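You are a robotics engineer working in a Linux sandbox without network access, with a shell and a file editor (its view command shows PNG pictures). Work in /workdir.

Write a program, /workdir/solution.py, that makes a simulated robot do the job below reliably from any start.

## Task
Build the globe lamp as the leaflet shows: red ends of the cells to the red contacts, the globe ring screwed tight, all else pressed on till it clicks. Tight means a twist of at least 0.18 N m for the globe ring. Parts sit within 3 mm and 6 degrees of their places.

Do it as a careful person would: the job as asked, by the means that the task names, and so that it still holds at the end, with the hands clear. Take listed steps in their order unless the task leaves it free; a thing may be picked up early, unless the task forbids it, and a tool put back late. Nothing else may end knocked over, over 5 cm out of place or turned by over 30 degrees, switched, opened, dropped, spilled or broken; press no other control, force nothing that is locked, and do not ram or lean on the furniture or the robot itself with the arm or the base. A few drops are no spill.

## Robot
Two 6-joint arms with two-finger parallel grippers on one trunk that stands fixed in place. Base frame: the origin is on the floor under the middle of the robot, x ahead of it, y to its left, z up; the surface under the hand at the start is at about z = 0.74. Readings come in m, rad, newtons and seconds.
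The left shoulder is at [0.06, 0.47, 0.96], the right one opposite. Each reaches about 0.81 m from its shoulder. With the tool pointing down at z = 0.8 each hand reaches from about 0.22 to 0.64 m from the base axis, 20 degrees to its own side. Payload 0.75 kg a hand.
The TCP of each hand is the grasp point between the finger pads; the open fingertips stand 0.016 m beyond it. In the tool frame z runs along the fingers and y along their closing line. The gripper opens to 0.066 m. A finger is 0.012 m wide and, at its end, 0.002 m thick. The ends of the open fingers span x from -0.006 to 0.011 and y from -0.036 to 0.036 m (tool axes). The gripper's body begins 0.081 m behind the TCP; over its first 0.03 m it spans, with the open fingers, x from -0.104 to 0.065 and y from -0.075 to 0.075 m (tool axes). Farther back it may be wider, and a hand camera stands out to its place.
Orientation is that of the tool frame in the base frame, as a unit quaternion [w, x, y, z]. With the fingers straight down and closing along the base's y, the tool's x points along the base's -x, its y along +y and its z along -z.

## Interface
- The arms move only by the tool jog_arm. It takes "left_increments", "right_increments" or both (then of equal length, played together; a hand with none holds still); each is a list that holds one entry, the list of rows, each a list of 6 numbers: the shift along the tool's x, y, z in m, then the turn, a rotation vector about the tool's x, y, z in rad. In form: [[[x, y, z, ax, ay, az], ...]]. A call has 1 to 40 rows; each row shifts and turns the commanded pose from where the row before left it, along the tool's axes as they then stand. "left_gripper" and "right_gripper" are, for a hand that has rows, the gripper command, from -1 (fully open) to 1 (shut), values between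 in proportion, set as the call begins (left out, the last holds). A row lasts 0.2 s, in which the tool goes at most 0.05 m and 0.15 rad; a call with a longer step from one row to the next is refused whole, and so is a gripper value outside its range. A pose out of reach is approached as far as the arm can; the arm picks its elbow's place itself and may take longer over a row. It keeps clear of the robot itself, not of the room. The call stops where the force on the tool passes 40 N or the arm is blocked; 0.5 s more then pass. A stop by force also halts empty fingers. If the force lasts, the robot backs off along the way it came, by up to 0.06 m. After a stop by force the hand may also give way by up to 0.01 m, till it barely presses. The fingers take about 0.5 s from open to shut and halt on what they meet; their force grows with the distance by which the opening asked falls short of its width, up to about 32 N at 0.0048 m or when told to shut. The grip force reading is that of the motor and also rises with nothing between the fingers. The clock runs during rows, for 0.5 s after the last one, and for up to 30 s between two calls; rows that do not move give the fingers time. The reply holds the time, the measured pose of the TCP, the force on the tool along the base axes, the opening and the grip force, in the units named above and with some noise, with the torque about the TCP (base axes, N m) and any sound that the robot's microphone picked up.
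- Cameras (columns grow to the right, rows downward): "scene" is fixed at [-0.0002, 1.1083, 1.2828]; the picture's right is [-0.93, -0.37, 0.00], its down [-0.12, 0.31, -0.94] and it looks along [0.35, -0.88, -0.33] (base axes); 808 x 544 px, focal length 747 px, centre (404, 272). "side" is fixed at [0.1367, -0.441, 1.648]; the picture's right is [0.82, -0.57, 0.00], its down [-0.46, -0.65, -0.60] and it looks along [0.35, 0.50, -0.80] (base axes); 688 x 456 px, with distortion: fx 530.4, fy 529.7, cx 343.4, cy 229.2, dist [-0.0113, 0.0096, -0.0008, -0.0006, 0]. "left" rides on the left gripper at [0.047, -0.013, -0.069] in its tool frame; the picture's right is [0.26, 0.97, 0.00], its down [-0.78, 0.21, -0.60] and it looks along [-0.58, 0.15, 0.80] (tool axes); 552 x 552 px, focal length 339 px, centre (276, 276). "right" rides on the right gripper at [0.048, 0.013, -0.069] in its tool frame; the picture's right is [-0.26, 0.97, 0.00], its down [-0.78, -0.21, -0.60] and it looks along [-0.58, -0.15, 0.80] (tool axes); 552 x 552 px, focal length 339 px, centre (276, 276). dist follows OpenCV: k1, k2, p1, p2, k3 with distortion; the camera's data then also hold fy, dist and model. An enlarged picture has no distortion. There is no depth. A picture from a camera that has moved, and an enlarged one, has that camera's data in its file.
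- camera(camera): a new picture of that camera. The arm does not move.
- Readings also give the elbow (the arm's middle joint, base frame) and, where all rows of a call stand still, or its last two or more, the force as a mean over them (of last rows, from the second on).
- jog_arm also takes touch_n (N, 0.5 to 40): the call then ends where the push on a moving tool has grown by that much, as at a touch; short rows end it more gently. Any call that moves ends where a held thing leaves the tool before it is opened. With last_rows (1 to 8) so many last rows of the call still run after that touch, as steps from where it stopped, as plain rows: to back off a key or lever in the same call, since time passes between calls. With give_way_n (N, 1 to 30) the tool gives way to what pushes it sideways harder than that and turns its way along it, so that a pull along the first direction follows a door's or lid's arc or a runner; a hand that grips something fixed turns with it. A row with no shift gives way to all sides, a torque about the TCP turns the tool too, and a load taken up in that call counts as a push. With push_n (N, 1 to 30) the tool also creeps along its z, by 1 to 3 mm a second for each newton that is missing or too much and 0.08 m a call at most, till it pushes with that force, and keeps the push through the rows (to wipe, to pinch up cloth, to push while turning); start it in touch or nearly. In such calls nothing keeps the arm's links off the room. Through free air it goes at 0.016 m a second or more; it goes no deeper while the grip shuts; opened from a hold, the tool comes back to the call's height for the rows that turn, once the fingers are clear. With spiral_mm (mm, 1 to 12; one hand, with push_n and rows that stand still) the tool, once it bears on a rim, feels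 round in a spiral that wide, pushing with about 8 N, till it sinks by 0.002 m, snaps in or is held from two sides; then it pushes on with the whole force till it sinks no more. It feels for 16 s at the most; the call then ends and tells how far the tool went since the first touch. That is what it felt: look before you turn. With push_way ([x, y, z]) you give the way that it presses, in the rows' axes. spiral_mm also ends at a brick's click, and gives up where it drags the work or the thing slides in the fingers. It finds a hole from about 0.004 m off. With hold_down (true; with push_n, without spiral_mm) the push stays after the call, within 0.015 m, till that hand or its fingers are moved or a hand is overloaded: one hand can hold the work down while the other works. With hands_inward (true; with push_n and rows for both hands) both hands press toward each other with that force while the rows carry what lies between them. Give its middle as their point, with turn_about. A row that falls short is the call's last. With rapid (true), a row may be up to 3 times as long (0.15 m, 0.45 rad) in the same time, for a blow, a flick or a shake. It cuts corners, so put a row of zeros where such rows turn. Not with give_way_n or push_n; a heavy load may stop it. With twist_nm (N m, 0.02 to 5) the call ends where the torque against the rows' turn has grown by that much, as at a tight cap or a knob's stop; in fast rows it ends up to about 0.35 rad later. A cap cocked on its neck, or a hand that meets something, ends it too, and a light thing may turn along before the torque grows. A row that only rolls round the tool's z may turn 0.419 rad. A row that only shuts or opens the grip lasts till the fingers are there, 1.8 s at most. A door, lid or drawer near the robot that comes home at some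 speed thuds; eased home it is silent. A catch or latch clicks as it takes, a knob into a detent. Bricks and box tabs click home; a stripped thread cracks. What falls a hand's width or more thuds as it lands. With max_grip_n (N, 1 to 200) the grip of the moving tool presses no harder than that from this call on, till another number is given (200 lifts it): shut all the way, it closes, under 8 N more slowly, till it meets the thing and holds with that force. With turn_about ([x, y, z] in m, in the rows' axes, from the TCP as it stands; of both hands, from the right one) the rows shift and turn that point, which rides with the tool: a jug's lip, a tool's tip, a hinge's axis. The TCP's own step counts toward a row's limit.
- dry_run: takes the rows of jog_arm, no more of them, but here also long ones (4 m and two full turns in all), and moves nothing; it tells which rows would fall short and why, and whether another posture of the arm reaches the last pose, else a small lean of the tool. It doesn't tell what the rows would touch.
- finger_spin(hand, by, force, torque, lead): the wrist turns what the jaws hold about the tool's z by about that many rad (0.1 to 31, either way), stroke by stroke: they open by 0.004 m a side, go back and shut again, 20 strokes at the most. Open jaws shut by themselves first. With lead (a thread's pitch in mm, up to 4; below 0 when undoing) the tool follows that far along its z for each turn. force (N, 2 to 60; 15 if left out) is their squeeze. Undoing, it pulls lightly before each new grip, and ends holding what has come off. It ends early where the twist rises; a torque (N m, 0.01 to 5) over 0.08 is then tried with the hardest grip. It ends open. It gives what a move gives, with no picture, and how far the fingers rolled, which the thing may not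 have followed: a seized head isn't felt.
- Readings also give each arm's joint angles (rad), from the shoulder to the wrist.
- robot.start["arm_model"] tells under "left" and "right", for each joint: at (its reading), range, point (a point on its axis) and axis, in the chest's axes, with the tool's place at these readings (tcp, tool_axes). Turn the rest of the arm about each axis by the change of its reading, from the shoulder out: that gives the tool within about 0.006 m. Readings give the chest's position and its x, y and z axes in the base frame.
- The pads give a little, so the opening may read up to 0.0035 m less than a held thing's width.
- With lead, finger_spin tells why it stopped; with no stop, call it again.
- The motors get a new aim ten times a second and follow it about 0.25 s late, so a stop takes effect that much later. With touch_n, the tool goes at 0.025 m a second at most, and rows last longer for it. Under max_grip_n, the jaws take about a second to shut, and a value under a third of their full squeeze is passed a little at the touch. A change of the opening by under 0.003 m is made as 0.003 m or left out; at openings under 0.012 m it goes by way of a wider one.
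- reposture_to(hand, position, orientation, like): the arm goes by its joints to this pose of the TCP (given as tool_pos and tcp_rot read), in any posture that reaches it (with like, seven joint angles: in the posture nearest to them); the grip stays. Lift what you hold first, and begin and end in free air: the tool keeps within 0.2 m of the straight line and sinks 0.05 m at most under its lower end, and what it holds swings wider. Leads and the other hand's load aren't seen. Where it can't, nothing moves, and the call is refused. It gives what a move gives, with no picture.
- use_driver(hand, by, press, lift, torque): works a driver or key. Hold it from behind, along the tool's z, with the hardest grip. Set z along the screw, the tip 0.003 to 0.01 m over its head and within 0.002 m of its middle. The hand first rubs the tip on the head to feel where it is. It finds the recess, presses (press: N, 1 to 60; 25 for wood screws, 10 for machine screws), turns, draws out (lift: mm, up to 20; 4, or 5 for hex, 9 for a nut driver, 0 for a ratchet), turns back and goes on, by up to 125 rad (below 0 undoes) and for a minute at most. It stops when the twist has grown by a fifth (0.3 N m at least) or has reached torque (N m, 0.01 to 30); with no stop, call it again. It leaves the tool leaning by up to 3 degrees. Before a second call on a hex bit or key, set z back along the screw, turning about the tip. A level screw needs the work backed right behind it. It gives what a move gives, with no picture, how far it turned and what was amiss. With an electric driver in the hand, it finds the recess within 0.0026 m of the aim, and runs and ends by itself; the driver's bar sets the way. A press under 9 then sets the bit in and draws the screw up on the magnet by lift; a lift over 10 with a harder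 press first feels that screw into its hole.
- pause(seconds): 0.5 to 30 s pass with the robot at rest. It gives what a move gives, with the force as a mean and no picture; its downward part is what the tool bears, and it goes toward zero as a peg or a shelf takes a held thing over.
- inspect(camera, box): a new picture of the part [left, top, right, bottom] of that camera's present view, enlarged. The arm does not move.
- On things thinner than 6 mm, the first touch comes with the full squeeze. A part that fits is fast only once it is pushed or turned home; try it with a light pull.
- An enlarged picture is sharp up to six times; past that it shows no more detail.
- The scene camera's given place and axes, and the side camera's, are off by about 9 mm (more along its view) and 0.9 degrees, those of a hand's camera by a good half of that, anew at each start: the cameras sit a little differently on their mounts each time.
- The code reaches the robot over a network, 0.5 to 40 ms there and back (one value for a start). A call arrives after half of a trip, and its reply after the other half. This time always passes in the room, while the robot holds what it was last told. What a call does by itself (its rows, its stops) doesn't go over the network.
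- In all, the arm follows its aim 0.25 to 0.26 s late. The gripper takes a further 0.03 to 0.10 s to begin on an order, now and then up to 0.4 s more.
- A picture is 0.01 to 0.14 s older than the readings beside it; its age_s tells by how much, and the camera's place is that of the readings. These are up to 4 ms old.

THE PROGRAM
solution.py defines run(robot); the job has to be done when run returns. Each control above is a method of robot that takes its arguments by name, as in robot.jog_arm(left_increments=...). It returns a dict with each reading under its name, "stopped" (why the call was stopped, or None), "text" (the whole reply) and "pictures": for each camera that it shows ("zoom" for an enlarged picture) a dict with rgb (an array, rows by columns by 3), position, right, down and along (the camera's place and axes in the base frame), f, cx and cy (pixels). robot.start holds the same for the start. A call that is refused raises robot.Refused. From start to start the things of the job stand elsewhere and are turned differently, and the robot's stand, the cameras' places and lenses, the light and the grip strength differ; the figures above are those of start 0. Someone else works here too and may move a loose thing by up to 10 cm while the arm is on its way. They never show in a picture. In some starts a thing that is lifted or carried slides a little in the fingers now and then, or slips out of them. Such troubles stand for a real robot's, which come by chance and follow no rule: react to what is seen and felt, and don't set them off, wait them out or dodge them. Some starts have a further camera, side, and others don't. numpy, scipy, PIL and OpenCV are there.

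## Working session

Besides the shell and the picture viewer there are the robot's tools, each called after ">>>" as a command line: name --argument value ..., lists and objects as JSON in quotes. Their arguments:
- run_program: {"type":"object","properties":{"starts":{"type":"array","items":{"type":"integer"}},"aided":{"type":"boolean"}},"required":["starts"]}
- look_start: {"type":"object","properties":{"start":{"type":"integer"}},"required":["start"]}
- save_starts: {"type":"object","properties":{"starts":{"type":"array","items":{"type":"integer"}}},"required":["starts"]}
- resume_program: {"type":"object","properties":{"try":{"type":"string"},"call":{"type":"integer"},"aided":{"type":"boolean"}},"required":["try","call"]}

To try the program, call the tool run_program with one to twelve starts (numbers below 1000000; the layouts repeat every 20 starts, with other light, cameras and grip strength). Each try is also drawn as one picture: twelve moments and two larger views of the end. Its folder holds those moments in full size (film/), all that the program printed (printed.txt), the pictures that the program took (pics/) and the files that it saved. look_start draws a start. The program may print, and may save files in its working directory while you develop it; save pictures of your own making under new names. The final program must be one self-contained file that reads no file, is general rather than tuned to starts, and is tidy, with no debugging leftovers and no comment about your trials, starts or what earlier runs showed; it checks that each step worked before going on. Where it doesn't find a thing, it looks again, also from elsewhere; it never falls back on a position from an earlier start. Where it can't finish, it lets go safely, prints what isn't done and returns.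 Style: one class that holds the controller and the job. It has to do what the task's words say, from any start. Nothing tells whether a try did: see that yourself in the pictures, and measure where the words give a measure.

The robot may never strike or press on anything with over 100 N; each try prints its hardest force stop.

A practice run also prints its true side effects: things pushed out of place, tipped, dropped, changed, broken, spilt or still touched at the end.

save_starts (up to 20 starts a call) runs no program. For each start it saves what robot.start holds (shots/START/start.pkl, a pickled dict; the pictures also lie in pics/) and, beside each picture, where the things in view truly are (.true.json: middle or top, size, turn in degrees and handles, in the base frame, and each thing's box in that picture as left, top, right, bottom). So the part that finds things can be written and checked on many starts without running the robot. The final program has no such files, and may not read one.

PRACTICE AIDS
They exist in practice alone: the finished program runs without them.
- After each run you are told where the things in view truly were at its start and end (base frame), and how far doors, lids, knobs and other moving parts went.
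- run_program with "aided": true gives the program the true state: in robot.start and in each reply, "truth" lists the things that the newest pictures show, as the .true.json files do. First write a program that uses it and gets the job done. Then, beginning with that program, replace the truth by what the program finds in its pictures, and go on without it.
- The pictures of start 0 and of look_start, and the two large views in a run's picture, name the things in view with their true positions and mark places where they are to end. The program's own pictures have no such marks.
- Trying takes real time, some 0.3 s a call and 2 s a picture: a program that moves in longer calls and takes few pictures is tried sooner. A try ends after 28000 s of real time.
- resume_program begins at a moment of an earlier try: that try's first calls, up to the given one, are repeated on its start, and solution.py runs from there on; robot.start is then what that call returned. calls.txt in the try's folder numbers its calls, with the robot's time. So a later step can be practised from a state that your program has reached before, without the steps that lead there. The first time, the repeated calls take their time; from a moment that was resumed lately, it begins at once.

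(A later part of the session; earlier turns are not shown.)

```bash
cd /workdir; cat src/a_geom.py src/e_plan.py
```

```text
"""Builds the globe lamp with two arms, guided by the hand cameras."""
from types import SimpleNamespace

import cv2
import numpy as np
from scipy.spatial import ConvexHull
from scipy.spatial.transform import Rotation

MM = 0.001
TABLE = 0.74
X, Y, Z = np.eye(3)
JOINTS = [0, 1, 3, 4, 5, 6]
ARM_LENGTH, ELBOW_OFFSET = 0.606, 0.196


# ---------------------------------------------------------------- poses

def unit(v):
    return v / (np.linalg.norm(v, axis=-1, keepdims=True) + 1e-12)


def rot(vector):
    return Rotation.from_rotvec(vector).as_matrix()


def rotvec(matrix):
    return Rotation.from_matrix(matrix[:3, :3]).as_rotvec()


def pose(position=(0, 0, 0), turn=(0, 0, 0)):
    """A 4 x 4 pose from a position and a rotation vector or matrix."""
    T = np.eye(4)
    T[:3, 3] = position
    T[:3, :3] = rot(turn) if np.ndim(turn) == 1 else Rotation.from_matrix(turn).as_matrix()
    return T


def inv(T):
    return np.linalg.inv(T)


def apply(T, points):
    return np.asarray(points) @ T[:3, :3].T + T[:3, 3]


def nudged(T, twist):
    """T shifted by twist[:3] and turned about its own origin by twist[3:], in base axes."""
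    return pose(T[:3, 3] + twist[:3], rot(twist[3:]) @ T[:3, :3])


def gap(A, B):
    """The twist that takes B to A."""
    return np.r_[A[:3, 3] - B[:3, 3], rotvec(A[:3, :3] @ B[:3, :3].T)]


def raised(T, height):
    return pose(Z * height) @ T


def backed(tools, distance):
    """Tool poses drawn back along their own fingers."""
    tools = tools.copy()
    tools[..., :3, 3] -= np.asarray(distance)[..., None] * tools[..., :3, 2]
    return tools


def heading(T):
    return np.arctan2(T[1, 0], T[0, 0])


def flat(x, y, yaw=0.0, z=TABLE):
    return pose((x, y, z), Z * yaw)


def downward(position, yaw, lean=0.0, towards=0.0):
    """A tool pose whose camera looks along yaw and whose fingers lean towards a direction."""
    leaning = rot(lean * np.array([np.sin(towards), -np.cos(towards), 0]))
    return pose(position, leaning @ rot(Z * yaw) @ np.diag([-1.0, 1, -1]))


def angle_about(axis, a, b):
    return np.arctan2((np.cross(a, b) * axis).sum(-1), (a * b).sum(-1))


def wrap(angle):
    return (angle + np.pi) % (2 * np.pi) - np.pi


def cauchy(error, scale):
    return 1 / (1 + (error / scale) ** 2)


# ---------------------------------------------------------------- arm kinematics
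# An arm's errors: mount shift (3), mount tilt (2), joint offsets (6), sag of four joints (4),
# camera shift (3) and camera turn (3).

ERROR_SPREAD = np.r_[0.004, 0.004, 0.008, [0.008] * 2, [0.012] * 3, [0.06] * 3, [0.003] * 4,
                     [0.006] * 3, [0.007] * 3]


def chain(arm, q):
    """The nominal tool pose at joint angles q, with each joint's axis and a point on it."""
    turns = Rotation.from_rotvec(arm.axes * (q - arm.at)[:, None]).as_matrix()
    R, t = np.eye(3), np.zeros(3)
    axes, points = np.empty((6, 3)), np.empty((6, 3))
    for i in range(6):
        axes[i], points[i] = R @ arm.axes[i], R @ arm.points[i] + t
        R = R @ turns[i]
        t = points[i] - R @ arm.points[i]
    T = np.eye(4)
    T[:3, :3], T[:3, 3] = R, t
    return T @ arm.tool_at, axes, points


def twists(axes, points, at):
    """How a frame at the given place moves for a turn about each axis (one column each)."""
    return np.vstack([np.cross(axes, at - points).T, axes.T])


def weight_torques(T, axes, points):
    """Rough torques of the arm's own weight on its second to fifth joint."""
    masses = np.array([(points[1] + points[2]) / 2, (points[2] + points[4]) / 2, (points[4] + T[:3, 3]) / 2])
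    levers = [(masses[first:] - points[j]).sum(0) for j, first in ((1, 0), (2, 1), (3, 2), (4, 2))]
    return (axes[1:5] * np.cross(levers, -7.5 * Z)).sum(1)


def true_chain(arm, q):
    """As chain, but where the arm really is when its joints read q."""
    e = arm.errors
    sag = np.r_[0, e[11:15] * weight_torques(*chain(arm, q)), 0]
    T, axes, points = chain(arm, q + e[5:11] + sag)
    mount = pose(arm.shoulder + e[:3], np.r_[e[3:5], 0]) @ pose(-arm.shoulder)
    return mount @ T, axes @ mount[:3, :3].T, apply(mount, points)


def camera_mount(arm):
    return nudged(arm.mount, arm.errors[15:])


def camera_model(arm, q):
    """The hand camera's true pose at q and its derivative by the arm's errors."""
    T, axes, points = true_chain(arm, q)
    C = T @ camera_mount(arm)
    joints = twists(axes, points, C[:3, 3])
    return C, np.hstack([np.eye(6, 3), twists(np.eye(2, 3), arm.shoulder, C[:3, 3]), joints,
                         joints[:, 1:5] * weight_torques(T, axes, points), np.kron(np.eye(2), T[:3, :3])])


def solve_joints(arm, T, q, model=true_chain):
    """Joint angles near q that put the tool at T, or None."""
    q = np.array(q, float)
    for _ in range(40):
        now, axes, points = model(arm, q)
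        error = gap(T, now)
        if np.abs(error).max() < 2e-6:
            return q
        J = twists(axes, points, now[:3, 3])
        step = np.linalg.solve(J.T @ J + 1e-7 * np.eye(6), J.T @ error)
        q += step / max(1, np.abs(step).max() / 0.4)
    return None


def postures(arm, tools):
    """The elbow-up joint angles for a stack of tool poses, and each wrist's distance from the shoulder."""
    along = tools[..., :3, 2]
    wrist = tools[..., :3, 3] - arm.hand_length * along - arm.shoulder
    reach, out = np.linalg.norm(wrist, axis=-1), unit(wrist * (1, 1, 0))
    half_bend = np.arccos(np.minimum(reach / ARM_LENGTH, 1))
    slope = np.arccos(wrist[..., 2] / reach) + half_bend
    forearm = np.sin(slope)[..., None] * out + np.cos(slope)[..., None] * Z
    hinge = unit(np.cross(forearm, along))
    q = np.stack([-arm.side * np.arctan2(out[..., 1], out[..., 0]), slope - 2 * half_bend - ELBOW_OFFSET,
                  2 * half_bend + ELBOW_OFFSET, arm.side * angle_about(-forearm, np.cross(Z, out), hinge),
                  angle_about(hinge, forearm, along), arm.side * angle_about(-along, hinge, tools[..., :3, 1])], -1)
    return q - arm.errors[5:11], reach


def joint_limits(arm):
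    """The joints' ranges, short of their stops and of the postures in which two of them line up."""
    return (np.maximum(arm.range[:, 0] + 0.03, (-2, -2, 0.4, -1.7, 0.16, -4)),
            np.minimum(arm.range[:, 1] - 0.03, (2, 2, 2.8, 1.7, 4, 4)))


def joints_for(arm, T):
    """The joint angles that put the tool at T, or near it where it is out of reach."""
    q, _ = postures(arm, T)
    limited = np.clip(q, *joint_limits(arm))
    limited[1] -= (limited[2] - q[2]) / 2
    exact = solve_joints(arm, T, q) if (limited == q).all() else None
    return np.clip(limited, *joint_limits(arm)) if exact is None else exact


def line(arm, q, T, step):
    """Joint angles that take the tool along a straight line to T, easing in and out."""
    start, goal, path = true_chain(arm, q)[0], joints_for(arm, T), []
    shift = (true_chain(arm, goal)[0] - start)[:3, 3]
    count = max(np.linalg.norm(shift) / step, np.abs(goal - q).max() / (3.5 * step))
    for t in np.linspace(0, 1, int(1.3 * count) + 3)[1:]:
        t = 0.6 * t * t * (3 - 2 * t) + 0.4 * t
        guess = q + t * (goal - q)
        point = solve_joints(arm, pose(start[:3, 3] + t * shift, true_chain(arm, guess)[0][:3, :3]), guess)
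        path.append(guess if point is None or np.abs(point - guess).max() > 0.8 else point)
    return path


# ---------------------------------------------------------------- room for the hand, and ways to grip

PAD, TIP = np.array([3.6, 0, 11]) * MM, np.array([3.5, 0, 15.6]) * MM
FULL_OPENING = 66 * MM
GRID_CORNER, GRID_STEP, GRID_SHAPE = np.array([-0.1, -0.9]), 2 * MM, (600, 900)
STAND = (shape(block((0, 0, 48), (410, 1600, 96), BLACK)), flat(0, 0))
RELAY_COST = 1.5
SPARE = np.array([0.2, 0.1, 0.2, 0.4, 0.2, 0.35])


def lattice(*ranges):
    return np.stack(np.meshgrid(*(np.linspace(*r) for r in ranges)), -1).reshape(-1, len(ranges))


def finger_section(z):
    """A finger's back, front and outside at a tool z."""
    return [np.interp(-z / MM, (-15.6, 27, 81), row) * MM for row in ((-2, -17, -37), (9, 20, 32), (2.2, 20, 42))]


FINGER_POINTS = np.vstack([lattice((back, front, 3), (0, outside, 2), (z, z, 1))
                           for z in np.array([15.6, 9, 2, -6, -16, -27, -39, -58, -81]) * MM
                           for back, front, outside in [finger_section(z)]])
BODY_POINTS = np.vstack([lattice((-40, 40, 4), (-75, 75, 7), (-111, -81, 2)), lattice((42, 66, 2), (-24, 24, 3), (-85, -62, 2)),
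                         lattice((-112, -64, 3), (-25, 25, 3), (-140, -98, 2)),
                         lattice((-40, 40, 2), (-40, 40, 3), (-240, -150, 3))]) * MM


def fingers_at(opening):
    return np.vstack([(FINGER_POINTS + Y * opening / 2) * (1, side, 1) for side in (1, -1)])


def opening_for(width, play=14 * MM):
    return np.minimum(width + play, FULL_OPENING)


def letting_go(width):
    return opening_for(width, 8 * MM)


def placed(poses, points):
    """The points as each of the poses carries them."""
    return points @ np.swapaxes(poses[..., :3, :3], -1, -2) + poses[..., None, :3, 3]


def middle_of(mesh):
    return (mesh.points.min(0) + mesh.points.max(0)) / 2


def box_of(mesh, spacing):
    """Points all through the box round a shape."""
    return lattice(*[(a, b, int((b - a) / spacing) + 2) for a, b in zip(mesh.points.min(0), mesh.points.max(0))])


def top_of(thing):
    return apply(thing.T, thing.mesh.points)[:, 2].max()


def cells_of(points):
    cells = np.round((np.asarray(points)[..., :2] - GRID_CORNER) / GRID_STEP).astype(int)
    return tuple(np.clip(cells[..., k], 0, GRID_SHAPE[k] - 1) for k in (0, 1))


def relief(scene):
    """The height of a scene and the robot's stand, on a grid over the table."""
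    heights = np.full(GRID_SHAPE, TABLE, np.float32)
    faces = np.vstack([apply(T, mesh.points)[mesh.faces] for mesh, T in scene + [STAND]])
    faces = faces[np.cross(faces[:, 1] - faces[:, 0], faces[:, 2] - faces[:, 0])[:, 2] > 1e-9]
    faces = faces[np.argsort(faces[..., 2].max(1))]
    for corners, top in zip(np.dstack(cells_of(faces)[::-1]).astype(np.int32), faces[..., 2].max(1)):
        cv2.fillConvexPoly(heights, corners, float(top))
    return heights


def room_in(scene):
    """A scene's relief, widened by each of some margins (mm)."""
    heights = relief(scene)
    return {margin: cv2.dilate(heights, cv2.getStructuringElement(cv2.MORPH_ELLIPSE, (margin + 1,) * 2))
            for margin in (0, 2, 10, 24)}


def headroom(heights, points):
    """How far sets of points stay above a relief."""
    return (points[..., 2] - heights[cells_of(points)]).min(-1)


def lean_of(tools):
    return np.arccos(np.clip(-tools[..., 2, 2], -1, 1))


def strain(arm, tools):
    """What it costs an arm to work at each tool pose; infinite where it can't."""
    (q, reach), (low, high) = postures(arm, tools), joint_limits(arm)
    spare = (np.minimum(q - low, high - q) / SPARE).min(-1)
    cost = (np.maximum(reach - 0.5, 0) / 0.08) ** 2 + 0.5 * (lean_of(tools) / 0.6) ** 2 + 0.02 * q[..., 5] ** 2
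    return np.where((spare > 0.1) & (reach > 0.2), cost + 3 * np.maximum(1 - spare, 0) ** 2, np.inf)


def crowding(tools, openings, room):
    """What it costs that the hand comes near other things; infinite where it would touch them."""
    cost = np.zeros(len(tools))
    for opening in np.unique(openings):
        mine = openings == opening
        fingers, body = placed(tools[mine], fingers_at(opening)), placed(tools[mine], BODY_POINTS)
        near = 0.3 * (headroom(room[10], fingers) < MM) + 0.3 * (headroom(room[24], body) < 15 * MM)
        cost[mine] = np.where((headroom(room[2], fingers) < MM) | (headroom(room[10], body) < 6 * MM), np.inf, near)
    return cost


def effort(arm, tools, openings, room):
    """The strain and crowding of each tool pose, with the forearm kept off the scene too."""
    cost = strain(arm, tools)
    able = np.isfinite(cost)
    wrist = backed(tools[able], arm.hand_length)[:, None, :3, 3]
    forearm = wrist + (arm.shoulder - wrist) * np.linspace(0.08, 0.4, 5)[:, None]
    cost[able] += np.where(headroom(room[24], forearm) < 0.05, np.inf, crowding(tools[able], openings[able], room))
    return cost


def lying(T):
    return abs(T[2, 2]) < 0.6


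def level(T):
    return T[2, 2] > np.cos(np.radians(3))


def circle(count):
    return np.arange(count) * 2 * np.pi / count


def spins(count):
    return np.array([pose(turn=Z * angle) for angle in circle(count)])


def leaning_tools(closing, leans):
    """Tool poses at the origin for each closing axis and each lean about it."""
    y = np.repeat(closing, len(leans), 0)
    z = Rotation.from_rotvec(y * np.tile(leans, len(closing))[:, None]).apply(unit(y * y[:, 2:] - Z))
    tools = np.tile(np.eye(4), (len(y), 1, 1))
    tools[:, :3, :3] = np.dstack([np.cross(y, z), y, z])
    return tools


def closing_axes(way, T):
    if way == "round":
        first, count = (unit(np.cross(Z, T[:3, 2])), 48) if lying(T) else (T[:3, 1], 24)
        axes = Rotation.from_rotvec(np.outer(circle(count), T[:3, 2])).apply(first)
        return axes[np.abs(axes[:, 2]) < 0.55]
    return np.outer((1, -1), unit(T[:3, 2] * (1, 1, 0)) if way == "lengthwise" else T[:3, "xyz".index(way)])


def grasps(thing, T):
    """The ways to hold a thing at pose T: the tool's pose, the same in the thing's frame, the width and a cost.
    A lying thing's frame is rolled so that the fingers close along its y."""
    found = []
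    for point, way, width, floor, short in PARTS[thing.kind].holds:
        tools = leaning_tools(closing_axes(way, T), np.radians(np.arange(-56, 57, 8)))
        tools[:, :3, 3] = apply(T, point) - tools[:, :3, :3] @ (PAD + Z * short)
        floor = apply(T, thing.mesh.points)[:, 2].min() if lying(T) else T[2, 3] + floor
        lowest = placed(tools, fingers_at(opening_for(width)))[..., 2].min(1)
        shallow = np.maximum(floor + 1.6 * MM - lowest, 0) / -tools[:, 2, 2]
        tools = backed(tools, shallow)
        held = inv(T) @ tools
        x, y, z = np.moveaxis(placed(inv(held), thing.mesh.points), 2, 0)
        back, front, outside = finger_section(z)
        beside = (np.abs(y) > width / 2 + 1.5 * MM) & (np.abs(y) < opening_for(width) / 2 + outside)
        good = (shallow < 3.2 * MM) & ~(beside & (x > back - MM) & (x < front + MM) & (z < TIP[2]) & (z > -0.081)).any(1)
        if lying(T) and way == "round":
            held = np.array([pose(turn=Z * np.arctan(G[0, 1] / G[1, 1])) @ G for G in held])
        lever = tools[:, :3, 1] @ np.cross(T[:3, :3] @ (middle_of(thing.mesh) - point), Z)
        cost = 0.3 * bool(found) + 0.1 * shallow / MM + 2 * tools[:, 2, 1] ** 2 + (lever / 0.035) ** 2
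        found.append([a[good] for a in (tools, held, np.full(len(good), width), cost)])
    return [np.concatenate(column) for column in zip(*found)]


def look_back(thing, tools):
    """How far each tool pose has to draw back for the fingertips to clear a thing."""
    return (top_of(thing) + 0.036 - tools[..., 2, 3]) / -tools[..., 2, 2]


def picks(arms, thing, room):
    """For each arm, the grasps with which it can take a thing where it lies, or the one that holds it now."""
    for arm in arms:
        if arm.load is thing:
            return [SimpleNamespace(arm=arm, tools=thing.T @ arm.held[None], held=arm.held[None],
                                    widths=np.array([arm.width]), costs=np.zeros(1), slack=0.15)]
    tools, held, widths, costs = grasps(thing, thing.T)
    own = cv2.dilate(relief([(thing.mesh, thing.T)]), np.ones((5, 5), np.uint8))
    costs = np.where(headroom(own, placed(tools, BODY_POINTS)) < 6 * MM, np.inf, costs)
    found = []
    for arm in arms:
        cost = costs + effort(arm, tools, opening_for(widths), room)
        cost += 0.1 * effort(arm, backed(tools, look_back(thing, tools)), opening_for(widths), room)
        best = np.argsort(cost)[:min(np.isfinite(cost).sum(), 150)]
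        found.append(SimpleNamespace(arm=arm, tools=tools[best], held=held[best], widths=widths[best],
                                     costs=cost[best], slack=0.0))
    return found


def cheapest_move(options, goals, room, lean=1.0, extra=0.0):
    """The best arm, grasp and goal for carrying a thing to one of some poses, each with an extra cost."""
    best = SimpleNamespace(cost=np.inf)
    for option in options:
        tools = goals[:, None] @ option.held
        askew = np.maximum(lean_of(tools) - lean, np.abs(tools[..., 2, 1]) - 0.2) > option.slack
        fixed = np.where(askew, np.inf, option.costs + np.reshape(extra, (-1, 1)))
        rough = fixed + strain(option.arm, tools)
        i, j = np.unravel_index(np.argsort(rough, None)[:min(np.isfinite(rough).sum(), 1500)], rough.shape)
        if len(i):
            ends = raised(tools[i, j], 0.02 * option.slack)
            cost = fixed[i, j] + effort(option.arm, ends, letting_go(option.widths[j]), room)
            cost += 0.1 * strain(option.arm, raised(tools[i, j], 0.04))
            k = cost.argmin()
            if cost[k] < best.cost:
                best = SimpleNamespace(cost=cost[k], arm=option.arm, tool=option.tools[j[k]], held=option.held[j[k]],
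                                       width=option.widths[j[k]], goal=goals[i[k]])
    return best


def free_spots(thing, rest, room):
    """Poses at which a thing could be put on the table, and the cost of their nearness to other things."""
    places = np.array([pose(place) for place in lattice((0.26, 0.61, 15), (-0.35, 0.35, 29), (0, 0, 1))])
    spots = (places[:, None] @ spins(12) @ rest).reshape(-1, 4, 4)
    free = cv2.distanceTransform((room[0] < TABLE + MM).astype(np.uint8), cv2.DIST_L2, 5) * GRID_STEP
    clear = free[cells_of(placed(spots, box_of(thing.mesh, 0.03)))].min(1)
    return spots[clear > 0.018], (np.maximum(0.06 - clear[clear > 0.018], 0) / 0.045) ** 2


def table_grasps(thing, rests, count):
    """Some of the grasps that the bare table allows, and for each rest which of them it allows."""
    bare, found = room_in([]), []
    for rest in rests:
        tools, held, widths, costs = grasps(thing, flat(0.6, 0, 0, 0) @ rest)
        good = np.flatnonzero(np.isfinite(crowding(tools, opening_for(widths), bare)) & (np.abs(tools[:, 2, 1]) < 0.1))
        found.append([a[np.random.default_rng(0).permutation(good)[:count]] for a in (held, widths, costs)])
    held, widths, costs = (np.concatenate(column) for column in zip(*found))
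    tools = [flat(0.6, 0, 0, 0) @ rest @ held for rest in rests]
    allowed = [np.isfinite(crowding(t, opening_for(widths), bare)) & (np.abs(t[:, 2, 1]) < 0.1) & (lean_of(t) < 1) for t in tools]
    return held, widths, costs, allowed


def relay_spots(arms, thing, seats, room):
    """Where a part could be put down to be gripped anew, and what it would cost from there to its seat."""
    spec = PARTS[thing.kind]
    rests = spec.rests if lying(thing.T) and not lying(spec.rests[0]) else spec.rests[:1]
    held, widths, costs, allowed = table_grasps(thing, rests, 90)
    ends = (seats[:, None] @ held).reshape(-1, 4, 4)
    onward = np.hstack([np.where(lean_of(ends) > spec.lean, np.inf, effort(arm, ends, np.tile(letting_go(widths), len(seats)), room))
                        .reshape(len(seats), -1).min(0) for arm in arms])
    spots, nearness = zip(*[free_spots(thing, rest, room) for rest in rests])
    strains = np.vstack([np.hstack([np.where(ok, strain(arm, some[:, None] @ held) + costs, np.inf) for arm in arms])
                         for some, ok in zip(spots, allowed)])
    for _ in range(3):
        values = (strains + onward).min(1) + np.concatenate(nearness) + RELAY_COST
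        onward = np.minimum(onward, (strains + values[:, None]).min(0))
    best = np.argsort(values)[:1500]
    return np.concatenate(spots)[best], values[best]


def mounting_costs(arms, thing, options, bases):
    """Roughly what it would cost to bring a part to its seat, for each of some poses of the base."""
    spec, bare = PARTS[thing.kind], room_in([(SHAPES["base"], flat(0.6, 0))])
    held, widths, costs, _ = table_grasps(thing, spec.rests[:1], 90)
    relay = RELAY_COST * (2.5 if thing.kind == "cell" else 1)
    total = np.full(len(bases), 30.0)
    for option in options + [SimpleNamespace(arm=arm, held=held, widths=widths, costs=costs + relay) for arm in arms]:
        tools = ((spec.seats[0] @ spins(spec.turns))[:, None] @ option.held).reshape(-1, 4, 4)
        cost = crowding(flat(0.6, 0) @ tools, np.tile(letting_go(option.widths), spec.turns), bare)
        cost += np.where(lean_of(tools) > spec.lean, np.inf, np.tile(option.costs, spec.turns))
        some = np.argsort(cost + np.random.default_rng(0).random(len(cost)))[:min(np.isfinite(cost).sum(), 40)]
        if len(some):
            total = np.minimum(total, (strain(option.arm, bases[:, None] @ tools[some]) + cost[some]).min(1))
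    return total


def next_move(arms, thing, seat, room, relays=3):
    """How a part goes on: straight to its seat, or first to a spot where it can be gripped anew."""
    spec = PARTS[thing.kind]
    options, seats = picks(arms, thing, room), seat @ spins(spec.turns)
    best = cheapest_move(options, seats, room, spec.lean)
    best.final = True
    if relays and best.cost > RELAY_COST + 0.5:
        spots, values = relay_spots(arms, thing, seats, room)
        for _ in range(relays ** 2):
            move = cheapest_move(options, spots, room, extra=values)
            if move.cost > best.cost - 0.4 or move.cost == np.inf:
                break
            there = SimpleNamespace(kind=thing.kind, mesh=thing.mesh, T=move.goal)
            apart = np.abs(spots - move.goal)[:, :3].max(1) @ (1, 1, 1, 25)
            extra = RELAY_COST + next_move(arms, there, seat, room, relays - 1).cost - values[apart.argmin()]
            values[apart < 1.3] += np.clip(extra, 0.1, 3)
            move.cost, move.final = move.cost + max(extra, 0), False
            best = min(best, move, key=lambda m: m.cost)
    return best


def base_move(arms, base, parts, room):
    """The move that takes the base to where the parts go on most easily, and what it would cost to leave it."""
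    spots, nearness = free_spots(base, lies(), room(base))
    spots, cost = np.concatenate([spots, base.T[None]]), np.r_[3 * nearness, 1 if level(base.T) else np.inf]
    cost += (spots[:, 1, 3] / 0.25) ** 2
    for thing in parts:
        cost += mounting_costs(arms, thing, picks(arms, thing, room(thing)), spots)
    cost += 3 * np.min([strain(arm, ring_grip(arm, spots @ PARTS["ring"].seats[0])) for arm in arms], axis=0)
    best = np.argsort(cost[:-1])[:600]
    return cheapest_move(picks(arms, base, room(base)), spots[best], room(base), extra=cost[best]), cost[-1]


def ring_grip(arm, rings):
    """The upright tool poses that hold rings on their axis, with the wrist in the middle of its roll."""
    tools = np.zeros_like(rings)
    tools[..., 3] = rings[..., 3] + (0, 0, 20.5 * MM, 0)
    tools[..., :3, 0] = unit((arm.shoulder - rings[..., :3, 3]) * (1, 1, 0))
    tools[..., :3, 1], tools[..., :3, 2] = np.cross(-Z, tools[..., :3, 0]), -Z
    return tools
```

```bash
cd /workdir; cat src/c_mesh.py src/d_parts.py src/f_find.py
```

```text
# ---------------------------------------------------------------- shapes (sizes in mm)

WOOD, YELLOW, BLACK, WHITE, BLUE, RED, GREEN, PALE_WOOD, STEEL, DARK = range(10)
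PALETTE = np.array([(115, 70, 45), (185, 135, 10), (36, 33, 31), (165, 160, 162), (35, 75, 130), (145, 20, 25),
                    (30, 72, 30), (140, 90, 52), (80, 72, 65), (24, 22, 22)], np.float32)


def lathe(profile, sides=40):
    """A solid of revolution about z; profile rows (radius, z, colour) run anticlockwise round its section."""
    profile = np.array(profile, float)
    angle = np.arange(sides) * 2 * np.pi / sides
    points = np.dstack([np.outer(profile[:, 0], np.cos(angle)), np.outer(profile[:, 0], np.sin(angle)),
                        np.outer(profile[:, 1], np.ones(sides))]).reshape(-1, 3)
    a = np.arange(len(points))
    b = a - a % sides + (a + 1) % sides
    c, d = (a + sides) % len(points), (b + sides) % len(points)
    return points, np.vstack([np.c_[a, b, d], np.c_[a, d, c]]), np.tile(np.repeat(profile[:, 2], sides), 2)


def hull(points, colour):
    solid = ConvexHull(points)
    faces, corners = solid.simplices.copy(), solid.points[solid.simplices]
    inward = (np.cross(corners[:, 1] - corners[:, 0], corners[:, 2] - corners[:, 0]) * solid.equations[:, :3]).sum(1) < 0
    faces[inward] = faces[inward, ::-1]
    return solid.points, faces, np.full(len(faces), colour)


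def block(centre, size, colour, radius=0.0):
    """A box whose edges are rounded by the radius."""
    signs = np.array([(x, y, z) for x in (-1, 1) for y in (-1, 1) for z in (-1, 1)])
    bulge = unit(np.abs(signs[1:] + 1)) * radius if radius else np.zeros((1, 3))
    return hull((signs[:, None] * (np.array(size) / 2 - radius + bulge)).reshape(-1, 3) + centre, colour)


def moved(solid, T):
    return (apply(T, solid[0]),) + solid[1:]


def shape(*solids):
    """A mesh in metres, with each edge's two ends and two faces."""
    offsets = np.cumsum([0] + [len(solid[0]) for solid in solids])
    points = np.vstack([solid[0] for solid in solids]) * MM
    faces = np.vstack([solid[1] + offset for solid, offset in zip(solids, offsets)])
    ends = np.sort(np.dstack([faces, np.roll(faces, 1, 1)]).reshape(-1, 2), axis=1)
    order = np.lexsort(ends.T).reshape(-1, 2)
    return SimpleNamespace(points=points, faces=faces, colours=np.concatenate([s[2] for s in solids]).astype(int),
                           ends=ends[order[:, 0]], sides=order // 3)


def joined(first, second, T):
    """One shape made of two, the second at pose T in the first one's frame."""
    return shape((first.points / MM, first.faces, first.colours),
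                 (apply(T, second.points) / MM, second.faces, second.colours))


def finger_solids(side):
    blade = [(-2, 0, 15.6), (9, 0, 15.6), (-2, 2.2, 15.6), (9, 2.2, 15.6), (-17, 4, -27), (-17, 14, -27),
             (21, 5, -39), (22.5, 25, -39)]
    root = [(-17, 4, -27), (-17, 14, -27), (-37, 9, -81), (-37, 42, -81), (21, 5, -37), (22, 30, -37),
            (28, 5, -46), (28, 42, -46), (32, 9, -81), (32, 42, -81)]
    return [hull(np.array(points) * (1, side, 1), DARK) for points in (blade, root)]


FINGERS = {side: shape(*finger_solids(side)) for side in (1, -1)}


# ---------------------------------------------------------------- fitting shapes to pictures
# A scene is a list of (shape, pose).

def tones(rgb):
    """Two colour ratios and a brightness, on a log scale."""
    r, g, b = np.moveaxis(np.log(np.asarray(rgb, np.float32) + 14), -1, 0)
    return np.stack([r - g, 0.7 * (g - b), 0.2 * (r + g + b)], -1)


def tints(rgb):
    """Two colour differences and a brightness; unlike the tones, they leave blurred edges in place."""
    return np.asarray(rgb, np.float32) @ np.float32([(1, 0, 0.2), (-1, 0.7, 0.2), (0, -0.7, 0.2)])


TONES = tones(PALETTE)


def fingers_of(view):
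    tool = view.C @ inv(camera_mount(view.arm))
    return [(FINGERS[side], tool @ pose(Y * side * view.opening / 2)) for side in (1, -1)]


def drawn(view, mesh, T):
    """A shape's pixels and depths, and which of its faces look at the camera."""
    pixels, depth = project(view, apply(T, mesh.points))
    a, b, c = pixels[mesh.faces].transpose(1, 0, 2)
    area = (b - a)[:, 0] * (c - a)[:, 1] - (b - a)[:, 1] * (c - a)[:, 0]
    return pixels, depth, area < -1e-6


def silhouette(view, scene):
    mask = np.zeros(view.rgb.shape[:2], np.uint8)
    for mesh, T in scene:
        pixels, depth, front = drawn(view, mesh, T)
        for face in mesh.faces[front & (depth[mesh.faces].max(1) > 0.002)]:
            cv2.fillConvexPoly(mask, np.round(pixels[face]).astype(np.int32), 1)
    return mask


def clear_of(view, scene):
    return cv2.dilate(silhouette(view, scene), np.ones((9, 9), np.uint8)) == 0


def first_hits(view, scene, spots):
    """The colour and depth that the scene shows at each pixel; the table lies behind it all."""
    colours, nearness = np.full(len(spots), WOOD), np.full(len(spots), 1e-3)
    spots = np.c_[spots, np.ones(len(spots))]
    for mesh, T in scene:
        pixels, depth, front = drawn(view, mesh, T)
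        corners = pixels[mesh.faces]
        front &= (depth[mesh.faces].min(1) > 0.002) & (corners.max(1) > spots[:, :2].min(0)).all(1)
        front &= (corners.min(1) < spots[:, :2].max(0)).all(1)
        if front.any():
            share = spots @ inv(np.dstack([corners[front], np.ones((front.sum(), 3))]))
            near = (share / depth[mesh.faces[front]][:, None]).sum(2) * (share.min(2) > -1e-6)
            closer = near.max(0) > nearness
            colours[closer] = mesh.colours[front][near.argmax(0)][closer]
            nearness = np.maximum(nearness, near.max(0))
    return colours, 1 / nearness


def edge_points(view, mesh, T):
    """Evenly spaced points on a shape's outline and colour edges in the free part of a view, with their normals."""
    pixels, depth, front = drawn(view, mesh, T)
    facing, colours = front[mesh.sides], mesh.colours[mesh.sides]
    edges = mesh.ends[(facing[:, 0] != facing[:, 1]) | (facing[:, 0] & (colours[:, 0] != colours[:, 1]))]
    edges = edges[depth[edges].min(1) > 0.015]
    along = pixels[edges[:, 1]] - pixels[edges[:, 0]]
    length = np.r_[0, np.cumsum(np.linalg.norm(along, axis=1) + 1e-9)]
    index = np.interp(np.arange(0.5, length[-1], 2.5), length, np.arange(len(length)))
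    part, index = index % 1, index.astype(int)
    shares = np.c_[1 - part, part] / depth[edges[index]]
    points = (mesh.points[edges[index]] * shares[..., None]).sum(1) / shares.sum(1)[:, None]
    spots = project(view, apply(T, points))[0].astype(int)
    keep = (spots > 4).all(1) & (spots < np.array(view.rgb.shape[1::-1]) - 5).all(1)
    keep[keep] = view.free[spots[keep, 1], spots[keep, 0]]
    return points[keep], unit(along[index[keep]])[:, ::-1] * (1, -1)


def outline(view, mesh, T, others, count=200):
    """Points on a shape's visible colour edges, with their normals in the picture and the colours on both sides."""
    points, normals = edge_points(view, mesh, T)
    spots, depth = project(view, apply(T, points))
    keep, colours = np.zeros(len(points), bool), np.zeros((3, len(points)), int)
    for some in np.array_split(np.argsort(np.arange(len(points)) * 0.618034 % 1), len(points) // 250 + 1):
        if len(some) and keep.sum() < count:
            probes = np.vstack([spots[some] + shift * normals[some] for shift in (-1.6, 0, 1.6)])
            colours[:, some], nearest = (x.reshape(3, -1) for x in first_hits(view, [(mesh, T), *others], probes))
            contrast = np.linalg.norm(TONES[colours[2, some]] - TONES[colours[0, some]], axis=1)
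            keep[some] = (nearest[1] > depth[some] - 1.5 * MM) & (contrast > 0.1)
    return points[keep], normals[keep], colours[::2, keep]


def edge_strengths(image, spots, normals, steps, offsets):
    """How much of the expected colour step the picture shows at each offset along each normal."""
    total = 0
    for sideways in (-1, 0, 1):
        line = (spots + sideways * normals[:, ::-1] * (1, -1))[:, None] + normals[:, None] * offsets[:, None]
        after, before = (cv2.remap(image, (line + s * normals[:, None]).astype(np.float32), None,
                                   cv2.INTER_LINEAR, borderMode=cv2.BORDER_REPLICATE) for s in (1, -1))
        total = total + ((after - before) * steps[:, None]).sum(2) / 3
    return np.maximum(total / (steps ** 2).sum(1)[:, None], 0)


def edge_terms(view, T, contour, blur):
    """For each outline point the way to the picture's edge (px), its weight, and its derivative by T."""
    points, normals, (behind, ahead) = contour
    image, palette = (view.tones, TONES) if blur > 2 else (view.tints, tints(PALETTE))
    world = apply(T, points)
    spots, depth = project(view, world)
    offsets = np.arange(-3 * blur - 2, 3 * blur + 2.1, 0.5)
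    strength = edge_strengths(image, spots, normals, palette[ahead] - palette[behind], offsets)
    before, middle, after = strength[:, :-2], strength[:, 1:-1], strength[:, 2:]
    peak = offsets[1:-1] + 0.25 * (before - after) / np.minimum(before - 2 * middle + after, -1e-6)
    vote = ((middle > before) & (middle >= after)) * np.minimum(middle / 0.35, 1) ** 2 * middle ** 0.5
    vote = vote * np.exp(-0.5 * (peak / blur) ** 2)
    slope = normals @ view.C[:3, :2].T * view.K[0, 0] - ((spots - view.K[:2, 2]) * normals).sum(1)[:, None] * view.C[:3, 2]
    slope /= depth[:, None]
    return ((vote * peak).sum(1) / (vote.sum(1) + 1e-9), vote.sum(1) / (vote.sum(1) + 0.08),
            np.c_[slope, np.cross(world - T[:3, 3], slope)])


def fit(views, mesh, T, spread, others=(), search=6 * MM):
    """Moves a shape from pose T onto its edges in the views. The spread says how far it may go, as a
    6 x 6 factor of the covariance of its twist. Gives the pose and the share of the outline that was found."""
    guess, prior = T, inv(spread @ spread.T)
    sizes = [view.K[0, 0] / max(project(view, T[:3, 3])[1], 0.07) for view in views]
    found = np.zeros(0)
    for blur in np.geomspace(search, 0.2 * MM, 5):
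        contours = [outline(view, mesh, T, others) for view in views]
        for _ in range(4):
            H, g, found = prior.copy(), prior @ gap(guess, T), np.zeros(0)
            for view, contour, size in zip(views, contours, sizes):
                if len(contour[0]) >= 10:
                    pixels = max(blur * size, 0.9)
                    way, weight, J = edge_terms(view, T, contour, pixels)
                    found = np.r_[found, weight > 0.5]
                    weight = weight * min(1, 60 / len(way)) / pixels ** 2
                    H, g = H + (J.T * weight) @ J, g + (J.T * weight) @ way
            T = nudged(T, np.linalg.solve(H, g))
    return T, found.mean() if len(found) >= 40 else 0.0


def free_to(shift, turn, axes=np.eye(3)):
    """A spread for fit: shifts (mm) along and turns (degrees) about the given axes."""
    return np.kron(np.eye(2), axes) * np.r_[np.ones(3) * shift * MM, np.radians(np.ones(3) * turn)]


def prepare(view):
    """Adds a view's colour tones, balanced on the table's colour, and where the fingers leave it free."""
    balanced = cv2.GaussianBlur(view.rgb, (0, 0), 0.6) * (PALETTE[WOOD] / view.arm.table_colour)
    view.tones, view.tints = tones(balanced), tints(balanced)
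    view.free = clear_of(view, fingers_of(view))
    return view


# ---------------------------------------------------------------- the lamp's parts (sizes in mm)
# Each part stands on its frame's origin; the cells' z runs to their red end, the base's x to its red contacts.

def base_solids():
    neck = pose((-50, 0, 0))
    solids = [block((0, 0, 12), (180, 82.5, 24), YELLOW, 4.5),
              moved(lathe([(22, 24, YELLOW), (24, 24, YELLOW), (24, 42, YELLOW), (22, 42, YELLOW)]), neck),
              moved(lathe([(5, 24, BLACK), (11.5, 24, BLACK), (11.5, 30, BLACK), (5, 30, BLACK)], 24), neck)]
    for y in (-17, 17):
        solids += [block((38, y, 25.15), (59.6, 9.3, 2.3), BLACK)]
        solids += [block((38 + x, y, 32), (2.2, 13.2, 16), colour) for x, colour in ((35, RED), (-35, BLACK))]
        solids += [block((38 + x, y + side, 30), (5, 1.7, 12), BLACK) for x in (-22, 22) for side in (-10.8, 10.8)]
    return solids


def hat_solids():
    wire = 1.6 * np.array([(np.cos(a), np.sin(a)) for a in np.arange(6) * np.pi / 3])
    hoops = [np.c_[(9.2 + wire[:, 0]) * np.cos(a), wire[:, 1], 17.7 + (12.4 + wire[:, 0]) * np.sin(a)]
             for a in np.linspace(0, np.pi, 7)]
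    cap = lathe([(0, 0, YELLOW), (27, 0, YELLOW), (27, 11.3, YELLOW), (8, 18.6, YELLOW), (0, 18.6, YELLOW)])
    return [cap] + [hull(np.vstack(pair), STEEL) for pair in zip(hoops, hoops[1:])]


SHAPES = {
    "base": shape(*base_solids()),
    "cell": shape(lathe([(0, -32.5, BLUE), (9.05, -32.5, BLUE), (9.05, 18.7, RED), (9.05, 31, RED), (3.7, 31, STEEL),
                         (3.7, 32.4, STEEL), (0, 32.4, STEEL)], 24)),
    "cover": shape(block((0, 0, 13.15), (81.2, 66.8, 26.3), BLACK, 0.8), block((0, 0, 30.8), (43, 13, 17), BLACK, 2.5)),
    "stick": shape(lathe([(0, -4.6, STEEL), (3.3, -4.6, STEEL), (4.3, -1.6, STEEL), (4.3, 0, GREEN), (16.45, 0, GREEN),
                          (16.45, 3.3, GREEN), (8.6, 3.3, WHITE), (8.6, 44.6, WHITE), (6.6, 46.6, WHITE),
                          (0, 46.6, WHITE)], 28)),
    "globe": shape(lathe([(r, z, WHITE) for r, z in ((18.3, 0), (19.7, 0), (21.1, 4.9), (24.6, 4.9), (24.6, 8.3),
                                                     (21.1, 8.3), (21.1, 78), (20.1, 80), (18.3, 80))])),
    "ring": shape(lathe([(r, z, BLACK) for r, z in ((26.2, 0), (29.2, 0), (29.2, 16.5), (28.2, 17.5), (21.6, 17.5),
                                                    (21.6, 14.5), (26.2, 14.5))])),
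    "hat": shape(*hat_solids()),
    "leaflet": shape(*[block((0, 96.5 + 5 * k, 4.4 + 17.3 * k), (440, 193 - 10 * k, 17.3), WHITE) for k in range(16)]),
    "wooden ring": shape(lathe([(0, 0, PALE_WOOD), (21.8, 0, PALE_WOOD), (21.8, 10, PALE_WOOD), (4.8, 10, DARK),
                                (0, 10, DARK)], 28)),
    "cell rest": shape(block((0, 0, 4), (60, 42, 8), PALE_WOOD),
                       *[block((x, y, 10.5), (7, 4, 5), PALE_WOOD) for x in (-20, 20) for y in (-11, 11)]),
}


def lies(height=0.0, tilt=0.0):
    """The pose of a part that rests on the table, tilted by so many degrees."""
    return pose(Z * (TABLE + height * MM), Y * np.radians(tilt))


def on_neck(height):
    return [pose(np.array([-50, 0, height]) * MM)]


def hold(point, way, width, floor=0.0, short=0.0):
    """Where the pads go, along which axis they close, how wide the part is there, the height of what lies
    below them, and how far they stay short of the point."""
    return np.array(point) * MM, way, width * MM, floor * MM, short * MM


def part(holds=(), rests=(lies(),), seats=(), turns=1, gate=0.0, proud=0.0, lean=0.0, press=None):
    """How a part is handled.

    holds: where it can be gripped, best first
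    rests: how it may lie on the table
    seats: its places on the base, each of which takes it in so many turns
    gate: how far above its seat it begins to enter
    proud: how far above its seat it may rest once it has entered
    lean: by how many degrees the hand may lean as it pushes
    press: where the fingertips can press on it, if it clicks home
    """
    return SimpleNamespace(holds=holds, rests=rests, seats=seats, turns=turns, gate=gate * MM, proud=proud * MM,
                           lean=np.radians(lean), press=press)


PARTS = {
    "base": part([hold((-50, 0, 34), "round", 48, 24)]),
    "cell": part([hold((0, 0, 0), "round", 18)], [lies(9.05, 90), lies(17, 90)],
                 [pose(np.array([38, y, 36]) * MM, Y * np.pi / 2) for y in (17, -17)],
                 gate=15, proud=9, lean=30, press=hold((-9, 0, 0), "z", 0)),
    "cover": part([hold((0, 0, 33), "y", 13, 26.3), hold((0, 0, 33), "x", 43, 26.3)], [lies()],
                  [pose(np.array([38, 0, 24]) * MM)], 2, gate=17, proud=5, lean=35, press=hold((0, 0, 39.3), "x", 0)),
    "stick": part([hold((0, 0, 27), "round", 17), hold((0, 0, 1.6), "round", 33), hold((-3, 0, 21), "lengthwise", 52),
                   hold((0, 0, 1.6), "z", 4, short=15)], [lies(16.2, 100.6)], on_neck(30), 24,
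                  gate=6, proud=3, lean=62, press=hold((0, 0, 46.6), "round", 0)),
    "globe": part([hold((0, 0, 17), "round", 42, 8.3)], [lies(), lies(24.7, 92.8)], on_neck(37.1), 24,
                  gate=6.5, proud=2.5, lean=35),
    "ring": part([hold((0, 0, 8), "round", 58)], [lies()], on_neck(36.2), 24, gate=69, proud=7, lean=25),
    "hat": part([hold((0, 0, 7), "round", 54)], [lies()], on_neck(108.7), 2,
                gate=10, proud=5, lean=30, press=hold((0, 0, 16), "y", 26)),
    "wooden ring": part(),
}
RING_HOME, THREAD_PITCH = 30.6 * MM, 2 * MM


# ---------------------------------------------------------------- finding things on the table

# The bounds of each colour's three tones, in the palette's order.
BOUNDS = np.float32([((0.3, 0.62), (0.14, 0.4), (2, 3.1)), ((0.1, 0.7), (0.45, 9), (0, 9)),
                     ((-0.1, 0.34), (-0.07, 0.19), (0, 2.68)), ((-0.1, 0.3), (-0.07, 0.24), (2.68, 9)),
                     ((-9, 0.1), (-9, -0.07), (0, 9)), ((0.7, 9), (-9, 0.45), (0, 9)), ((-9, 0.05), (0.12, 9), (0, 9)),
                     ((0.3, 0.6), (0.18, 0.42), (2.7, 9)), ((-0.1, 0.3), (-0.07, 0.45), (0, 9)),
                     ((-0.1, 0.7), (-0.07, 0.45), (0, 2.4))])
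SEARCH_STEP = 3


def halved(view):
    """A view at half its size, free only where it looks down at the table."""
    small = SimpleNamespace(rgb=cv2.pyrDown(view.rgb), tones=cv2.pyrDown(view.tones), C=view.C, K=np.diag([0.5, 0.5, 1]) @ view.K)
    small.free = view.free[::2, ::2] & steep(small, 0.35)
    return small


def likeness(seen, colour, sheen=0.0):
    """How well tones agree with a colour, which a sheen may make that much brighter."""
    low, high = BOUNDS[colour, :, 0], BOUNDS[colour, :, 1] + np.float32(Z * sheen)
    shares = [np.minimum(seen[..., k] - low[..., k], high[..., k] - seen[..., k]) / softness
              for k, softness in enumerate((0.08, 0.06, 0.25))]
    return np.clip(np.min(shares, axis=0) + 0.5, 0, 1)


def colour_maps(views, colour, heights, hiders=()):
    """For each height, a map of the share of the views that show a colour there."""
    shown = np.zeros((len(heights), *np.array(MAP_SHAPE) // SEARCH_STEP, 2), np.float32)
    for view in views:
        usable = (view.free & (silhouette(view, hiders) == 0)).astype(np.float32)
        both = cv2.merge([likeness(view.tones, colour) * usable, usable])
        for level, z in enumerate(heights):
            shown[level] += to_map(view, both, z, SEARCH_STEP)
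    return shown[..., 0] / (shown[..., 1] + 0.1)


def probes(mesh, rest, count=60):
    """Groups (colour, weight, points) of a resting shape; the last lies round it and must not show its colour."""
    corners, random = apply(rest, mesh.points)[mesh.faces], np.random.default_rng(0)
    normals = np.cross(corners[:, 1] - corners[:, 0], corners[:, 2] - corners[:, 0])
    area = np.linalg.norm(normals, axis=1) * (unit(normals)[:, 2] > -0.2)
    shares, groups = np.sqrt(np.bincount(mesh.colours, area)), []
    for colour in np.flatnonzero(shares):
        mine = area * (mesh.colours == colour)
        faces = corners[random.choice(len(area), count, p=mine / mine.sum())]
        groups.append((colour, shares[colour] / shares.sum(), (faces * random.dirichlet((1, 1, 1), count)[..., None]).sum(1)))
    rim = np.vstack([corners.reshape(-1, 3)[:, :2] + 8 * MM * rot(Z * k * np.pi / 4)[0, :2] for k in range(8)])
    rim = rim[np.tile(ConvexHull(rim).vertices, 2)]
    way = np.r_[0, np.cumsum(np.linalg.norm(np.diff(rim, axis=0), axis=1))]
    around = [np.interp(np.linspace(0, way[len(rim) // 2], count), way, rim[:, k]) for k in (0, 1)]
    return groups + [(shares.argmax(), -1, np.c_[np.transpose(around), np.full(count, corners[..., 2].min() + 6 * MM)])]


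def leaflet_probes():
    face = lattice((-0.205, 0.205, 42), (0.004, 0.008, 2), (TABLE + 0.005, TABLE + 0.005, 1))
    beside = lattice((-0.222, 0.222, 2), (0.005, 0.03, 6), (TABLE, TABLE, 1))
    beside[:, 2] += 1.7 * beside[:, 1]
    return [(WHITE, 1, face), (WHITE, -1, np.vstack([beside, face[::2] - (0, 0.012, 0.005)]))]


def sweep(views, wanted, yaws, known):
    """Slides and turns groups of probes over the whole table; gives the best score and that motion.
    Colours that the known scene may show don't count."""
    pad, groups = 80, []
    for colour, weight, points in wanted:
        heights, levels = np.unique(np.round(points[:, 2] / 0.005) * 0.005, return_inverse=True)
        hiders = [(mesh, T) for mesh, T in known if colour in mesh.colours or mesh is SHAPES["leaflet"]]
        maps = np.pad(colour_maps(views, colour, heights, hiders), ((0, 0), (pad, pad), (pad, pad)))
        groups.append((maps if weight > 0 else 1 - maps, abs(weight), levels, points))
    rows, cols = np.array(MAP_SHAPE) // SEARCH_STEP
    x, y = np.moveaxis(map_points(SEARCH_STEP)[:rows, :cols, :2], 2, 0)
    allowed, best = (x > 0.2) & (np.hypot((x - 0.3) / 0.58, y / 0.62) < 1), (-1, None)
    for yaw in yaws:
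        score = allowed.astype(np.float32)
        for maps, weight, levels, points in groups:
            total = np.zeros_like(score)
            for level, (i, j, _) in zip(levels, np.round(points @ rot(Z * yaw).T / (SEARCH_STEP * MAP_STEP)).astype(int) + pad):
                total += maps[level, i:i + rows, j:j + cols]
            score *= (total / len(points) + 0.01) ** np.float32(weight)
        k = score.argmax()
        if score.flat[k] > best[0]:
            best = score.flat[k], flat(x.flat[k], y.flat[k], yaw, 0)
    return best


def agreement(views, mesh, T, others):
    """The share of a shape's visible surface at which the pictures show its colours."""
    shares = []
    for view in views:
        pixels = np.clip(project(view, apply(T, mesh.points))[0], 0, np.array(view.rgb.shape[1::-1]) - 1)
        spots = lattice(*zip(pixels.min(0), pixels.max(0), (24, 24))).astype(int)
        colours, depth = first_hits(view, [(mesh, T)], spots)
        seen = (depth < first_hits(view, others, spots)[1]) & view.free[spots[:, 1], spots[:, 0]]
        shares += list(likeness(view.tones[spots[:, 1], spots[:, 0]], colours, 0.25)[seen])
    return np.sum(shares) / (len(shares) + 3)


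def loop_turned(views, T):
    """The hat's pose, turned so that its loop lies where the pictures show no yellow."""
    turns = T @ spins(180)[np.r_[-45:45]]
    angle, darkness = np.linspace(0.4, np.pi - 0.4, 21), np.zeros(len(turns))
    wire = placed(turns, np.c_[9.2 * np.cos(angle), 0 * angle, 17.7 + 12.4 * np.sin(angle)] * MM)
    for view in views:
        blurred = cv2.GaussianBlur(view.tones[..., 1], (0, 0), max(view.K[0, 0] * MM / project(view, T[:3, 3])[1], 0.5))
        darkness -= cv2.remap(blurred, project(view, wire)[0].astype(np.float32), None, cv2.INTER_LINEAR).sum(1)
    return turns[darkness.argmax()]


def match(views, thing, spread, others, search=6):
    """Fits a thing to the views; gives its pose and how well its edges and colours agree with them."""
    T, share = fit(views, thing.mesh, thing.T, spread, others, search * MM)
    return T, np.sqrt(share * agreement(views, thing.mesh, T, others))


def nearest_views(views, point, count=5):
    """The views that show a point from nearest, clear of the fingers and the picture's edge."""
    def nearness(view):
        pixel, depth = project(view, point)
        inside = (pixel > 20).all() and (pixel < np.array(view.rgb.shape[1::-1]) - 20).all()
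        return (inside and view.free[int(pixel[1]), int(pixel[0])]) / depth
    return sorted((view for view in views if nearness(view) > 0), key=nearness)[-count:]


def locate(views, thing, rests, others):
    """Looks for a thing all over the table; gives its likeliest pose and how well that matches."""
    small, found = [halved(view) for view in views], []
    for rest in rests:
        score, motion = sweep(small, probes(thing.mesh, rest), circle(72 if thing.kind == "base" else 36), others)
        guess = SimpleNamespace(mesh=thing.mesh, T=motion @ rest)
        near = nearest_views(views, apply(guess.T, middle_of(thing.mesh)))
        guess.T, quality = match(near, guess, free_to([8, 8, 0.5], [1, 1, 10]), others)
        found.append((score * quality, guess.T, quality))
        if lying(rest):
            propped, quality = match(near, guess, free_to(4, [8, 8, 5]), others, 4)
            found.append((score * (quality - 0.04), propped, quality))
    return max(found, key=lambda entry: entry[0])[1:]
```

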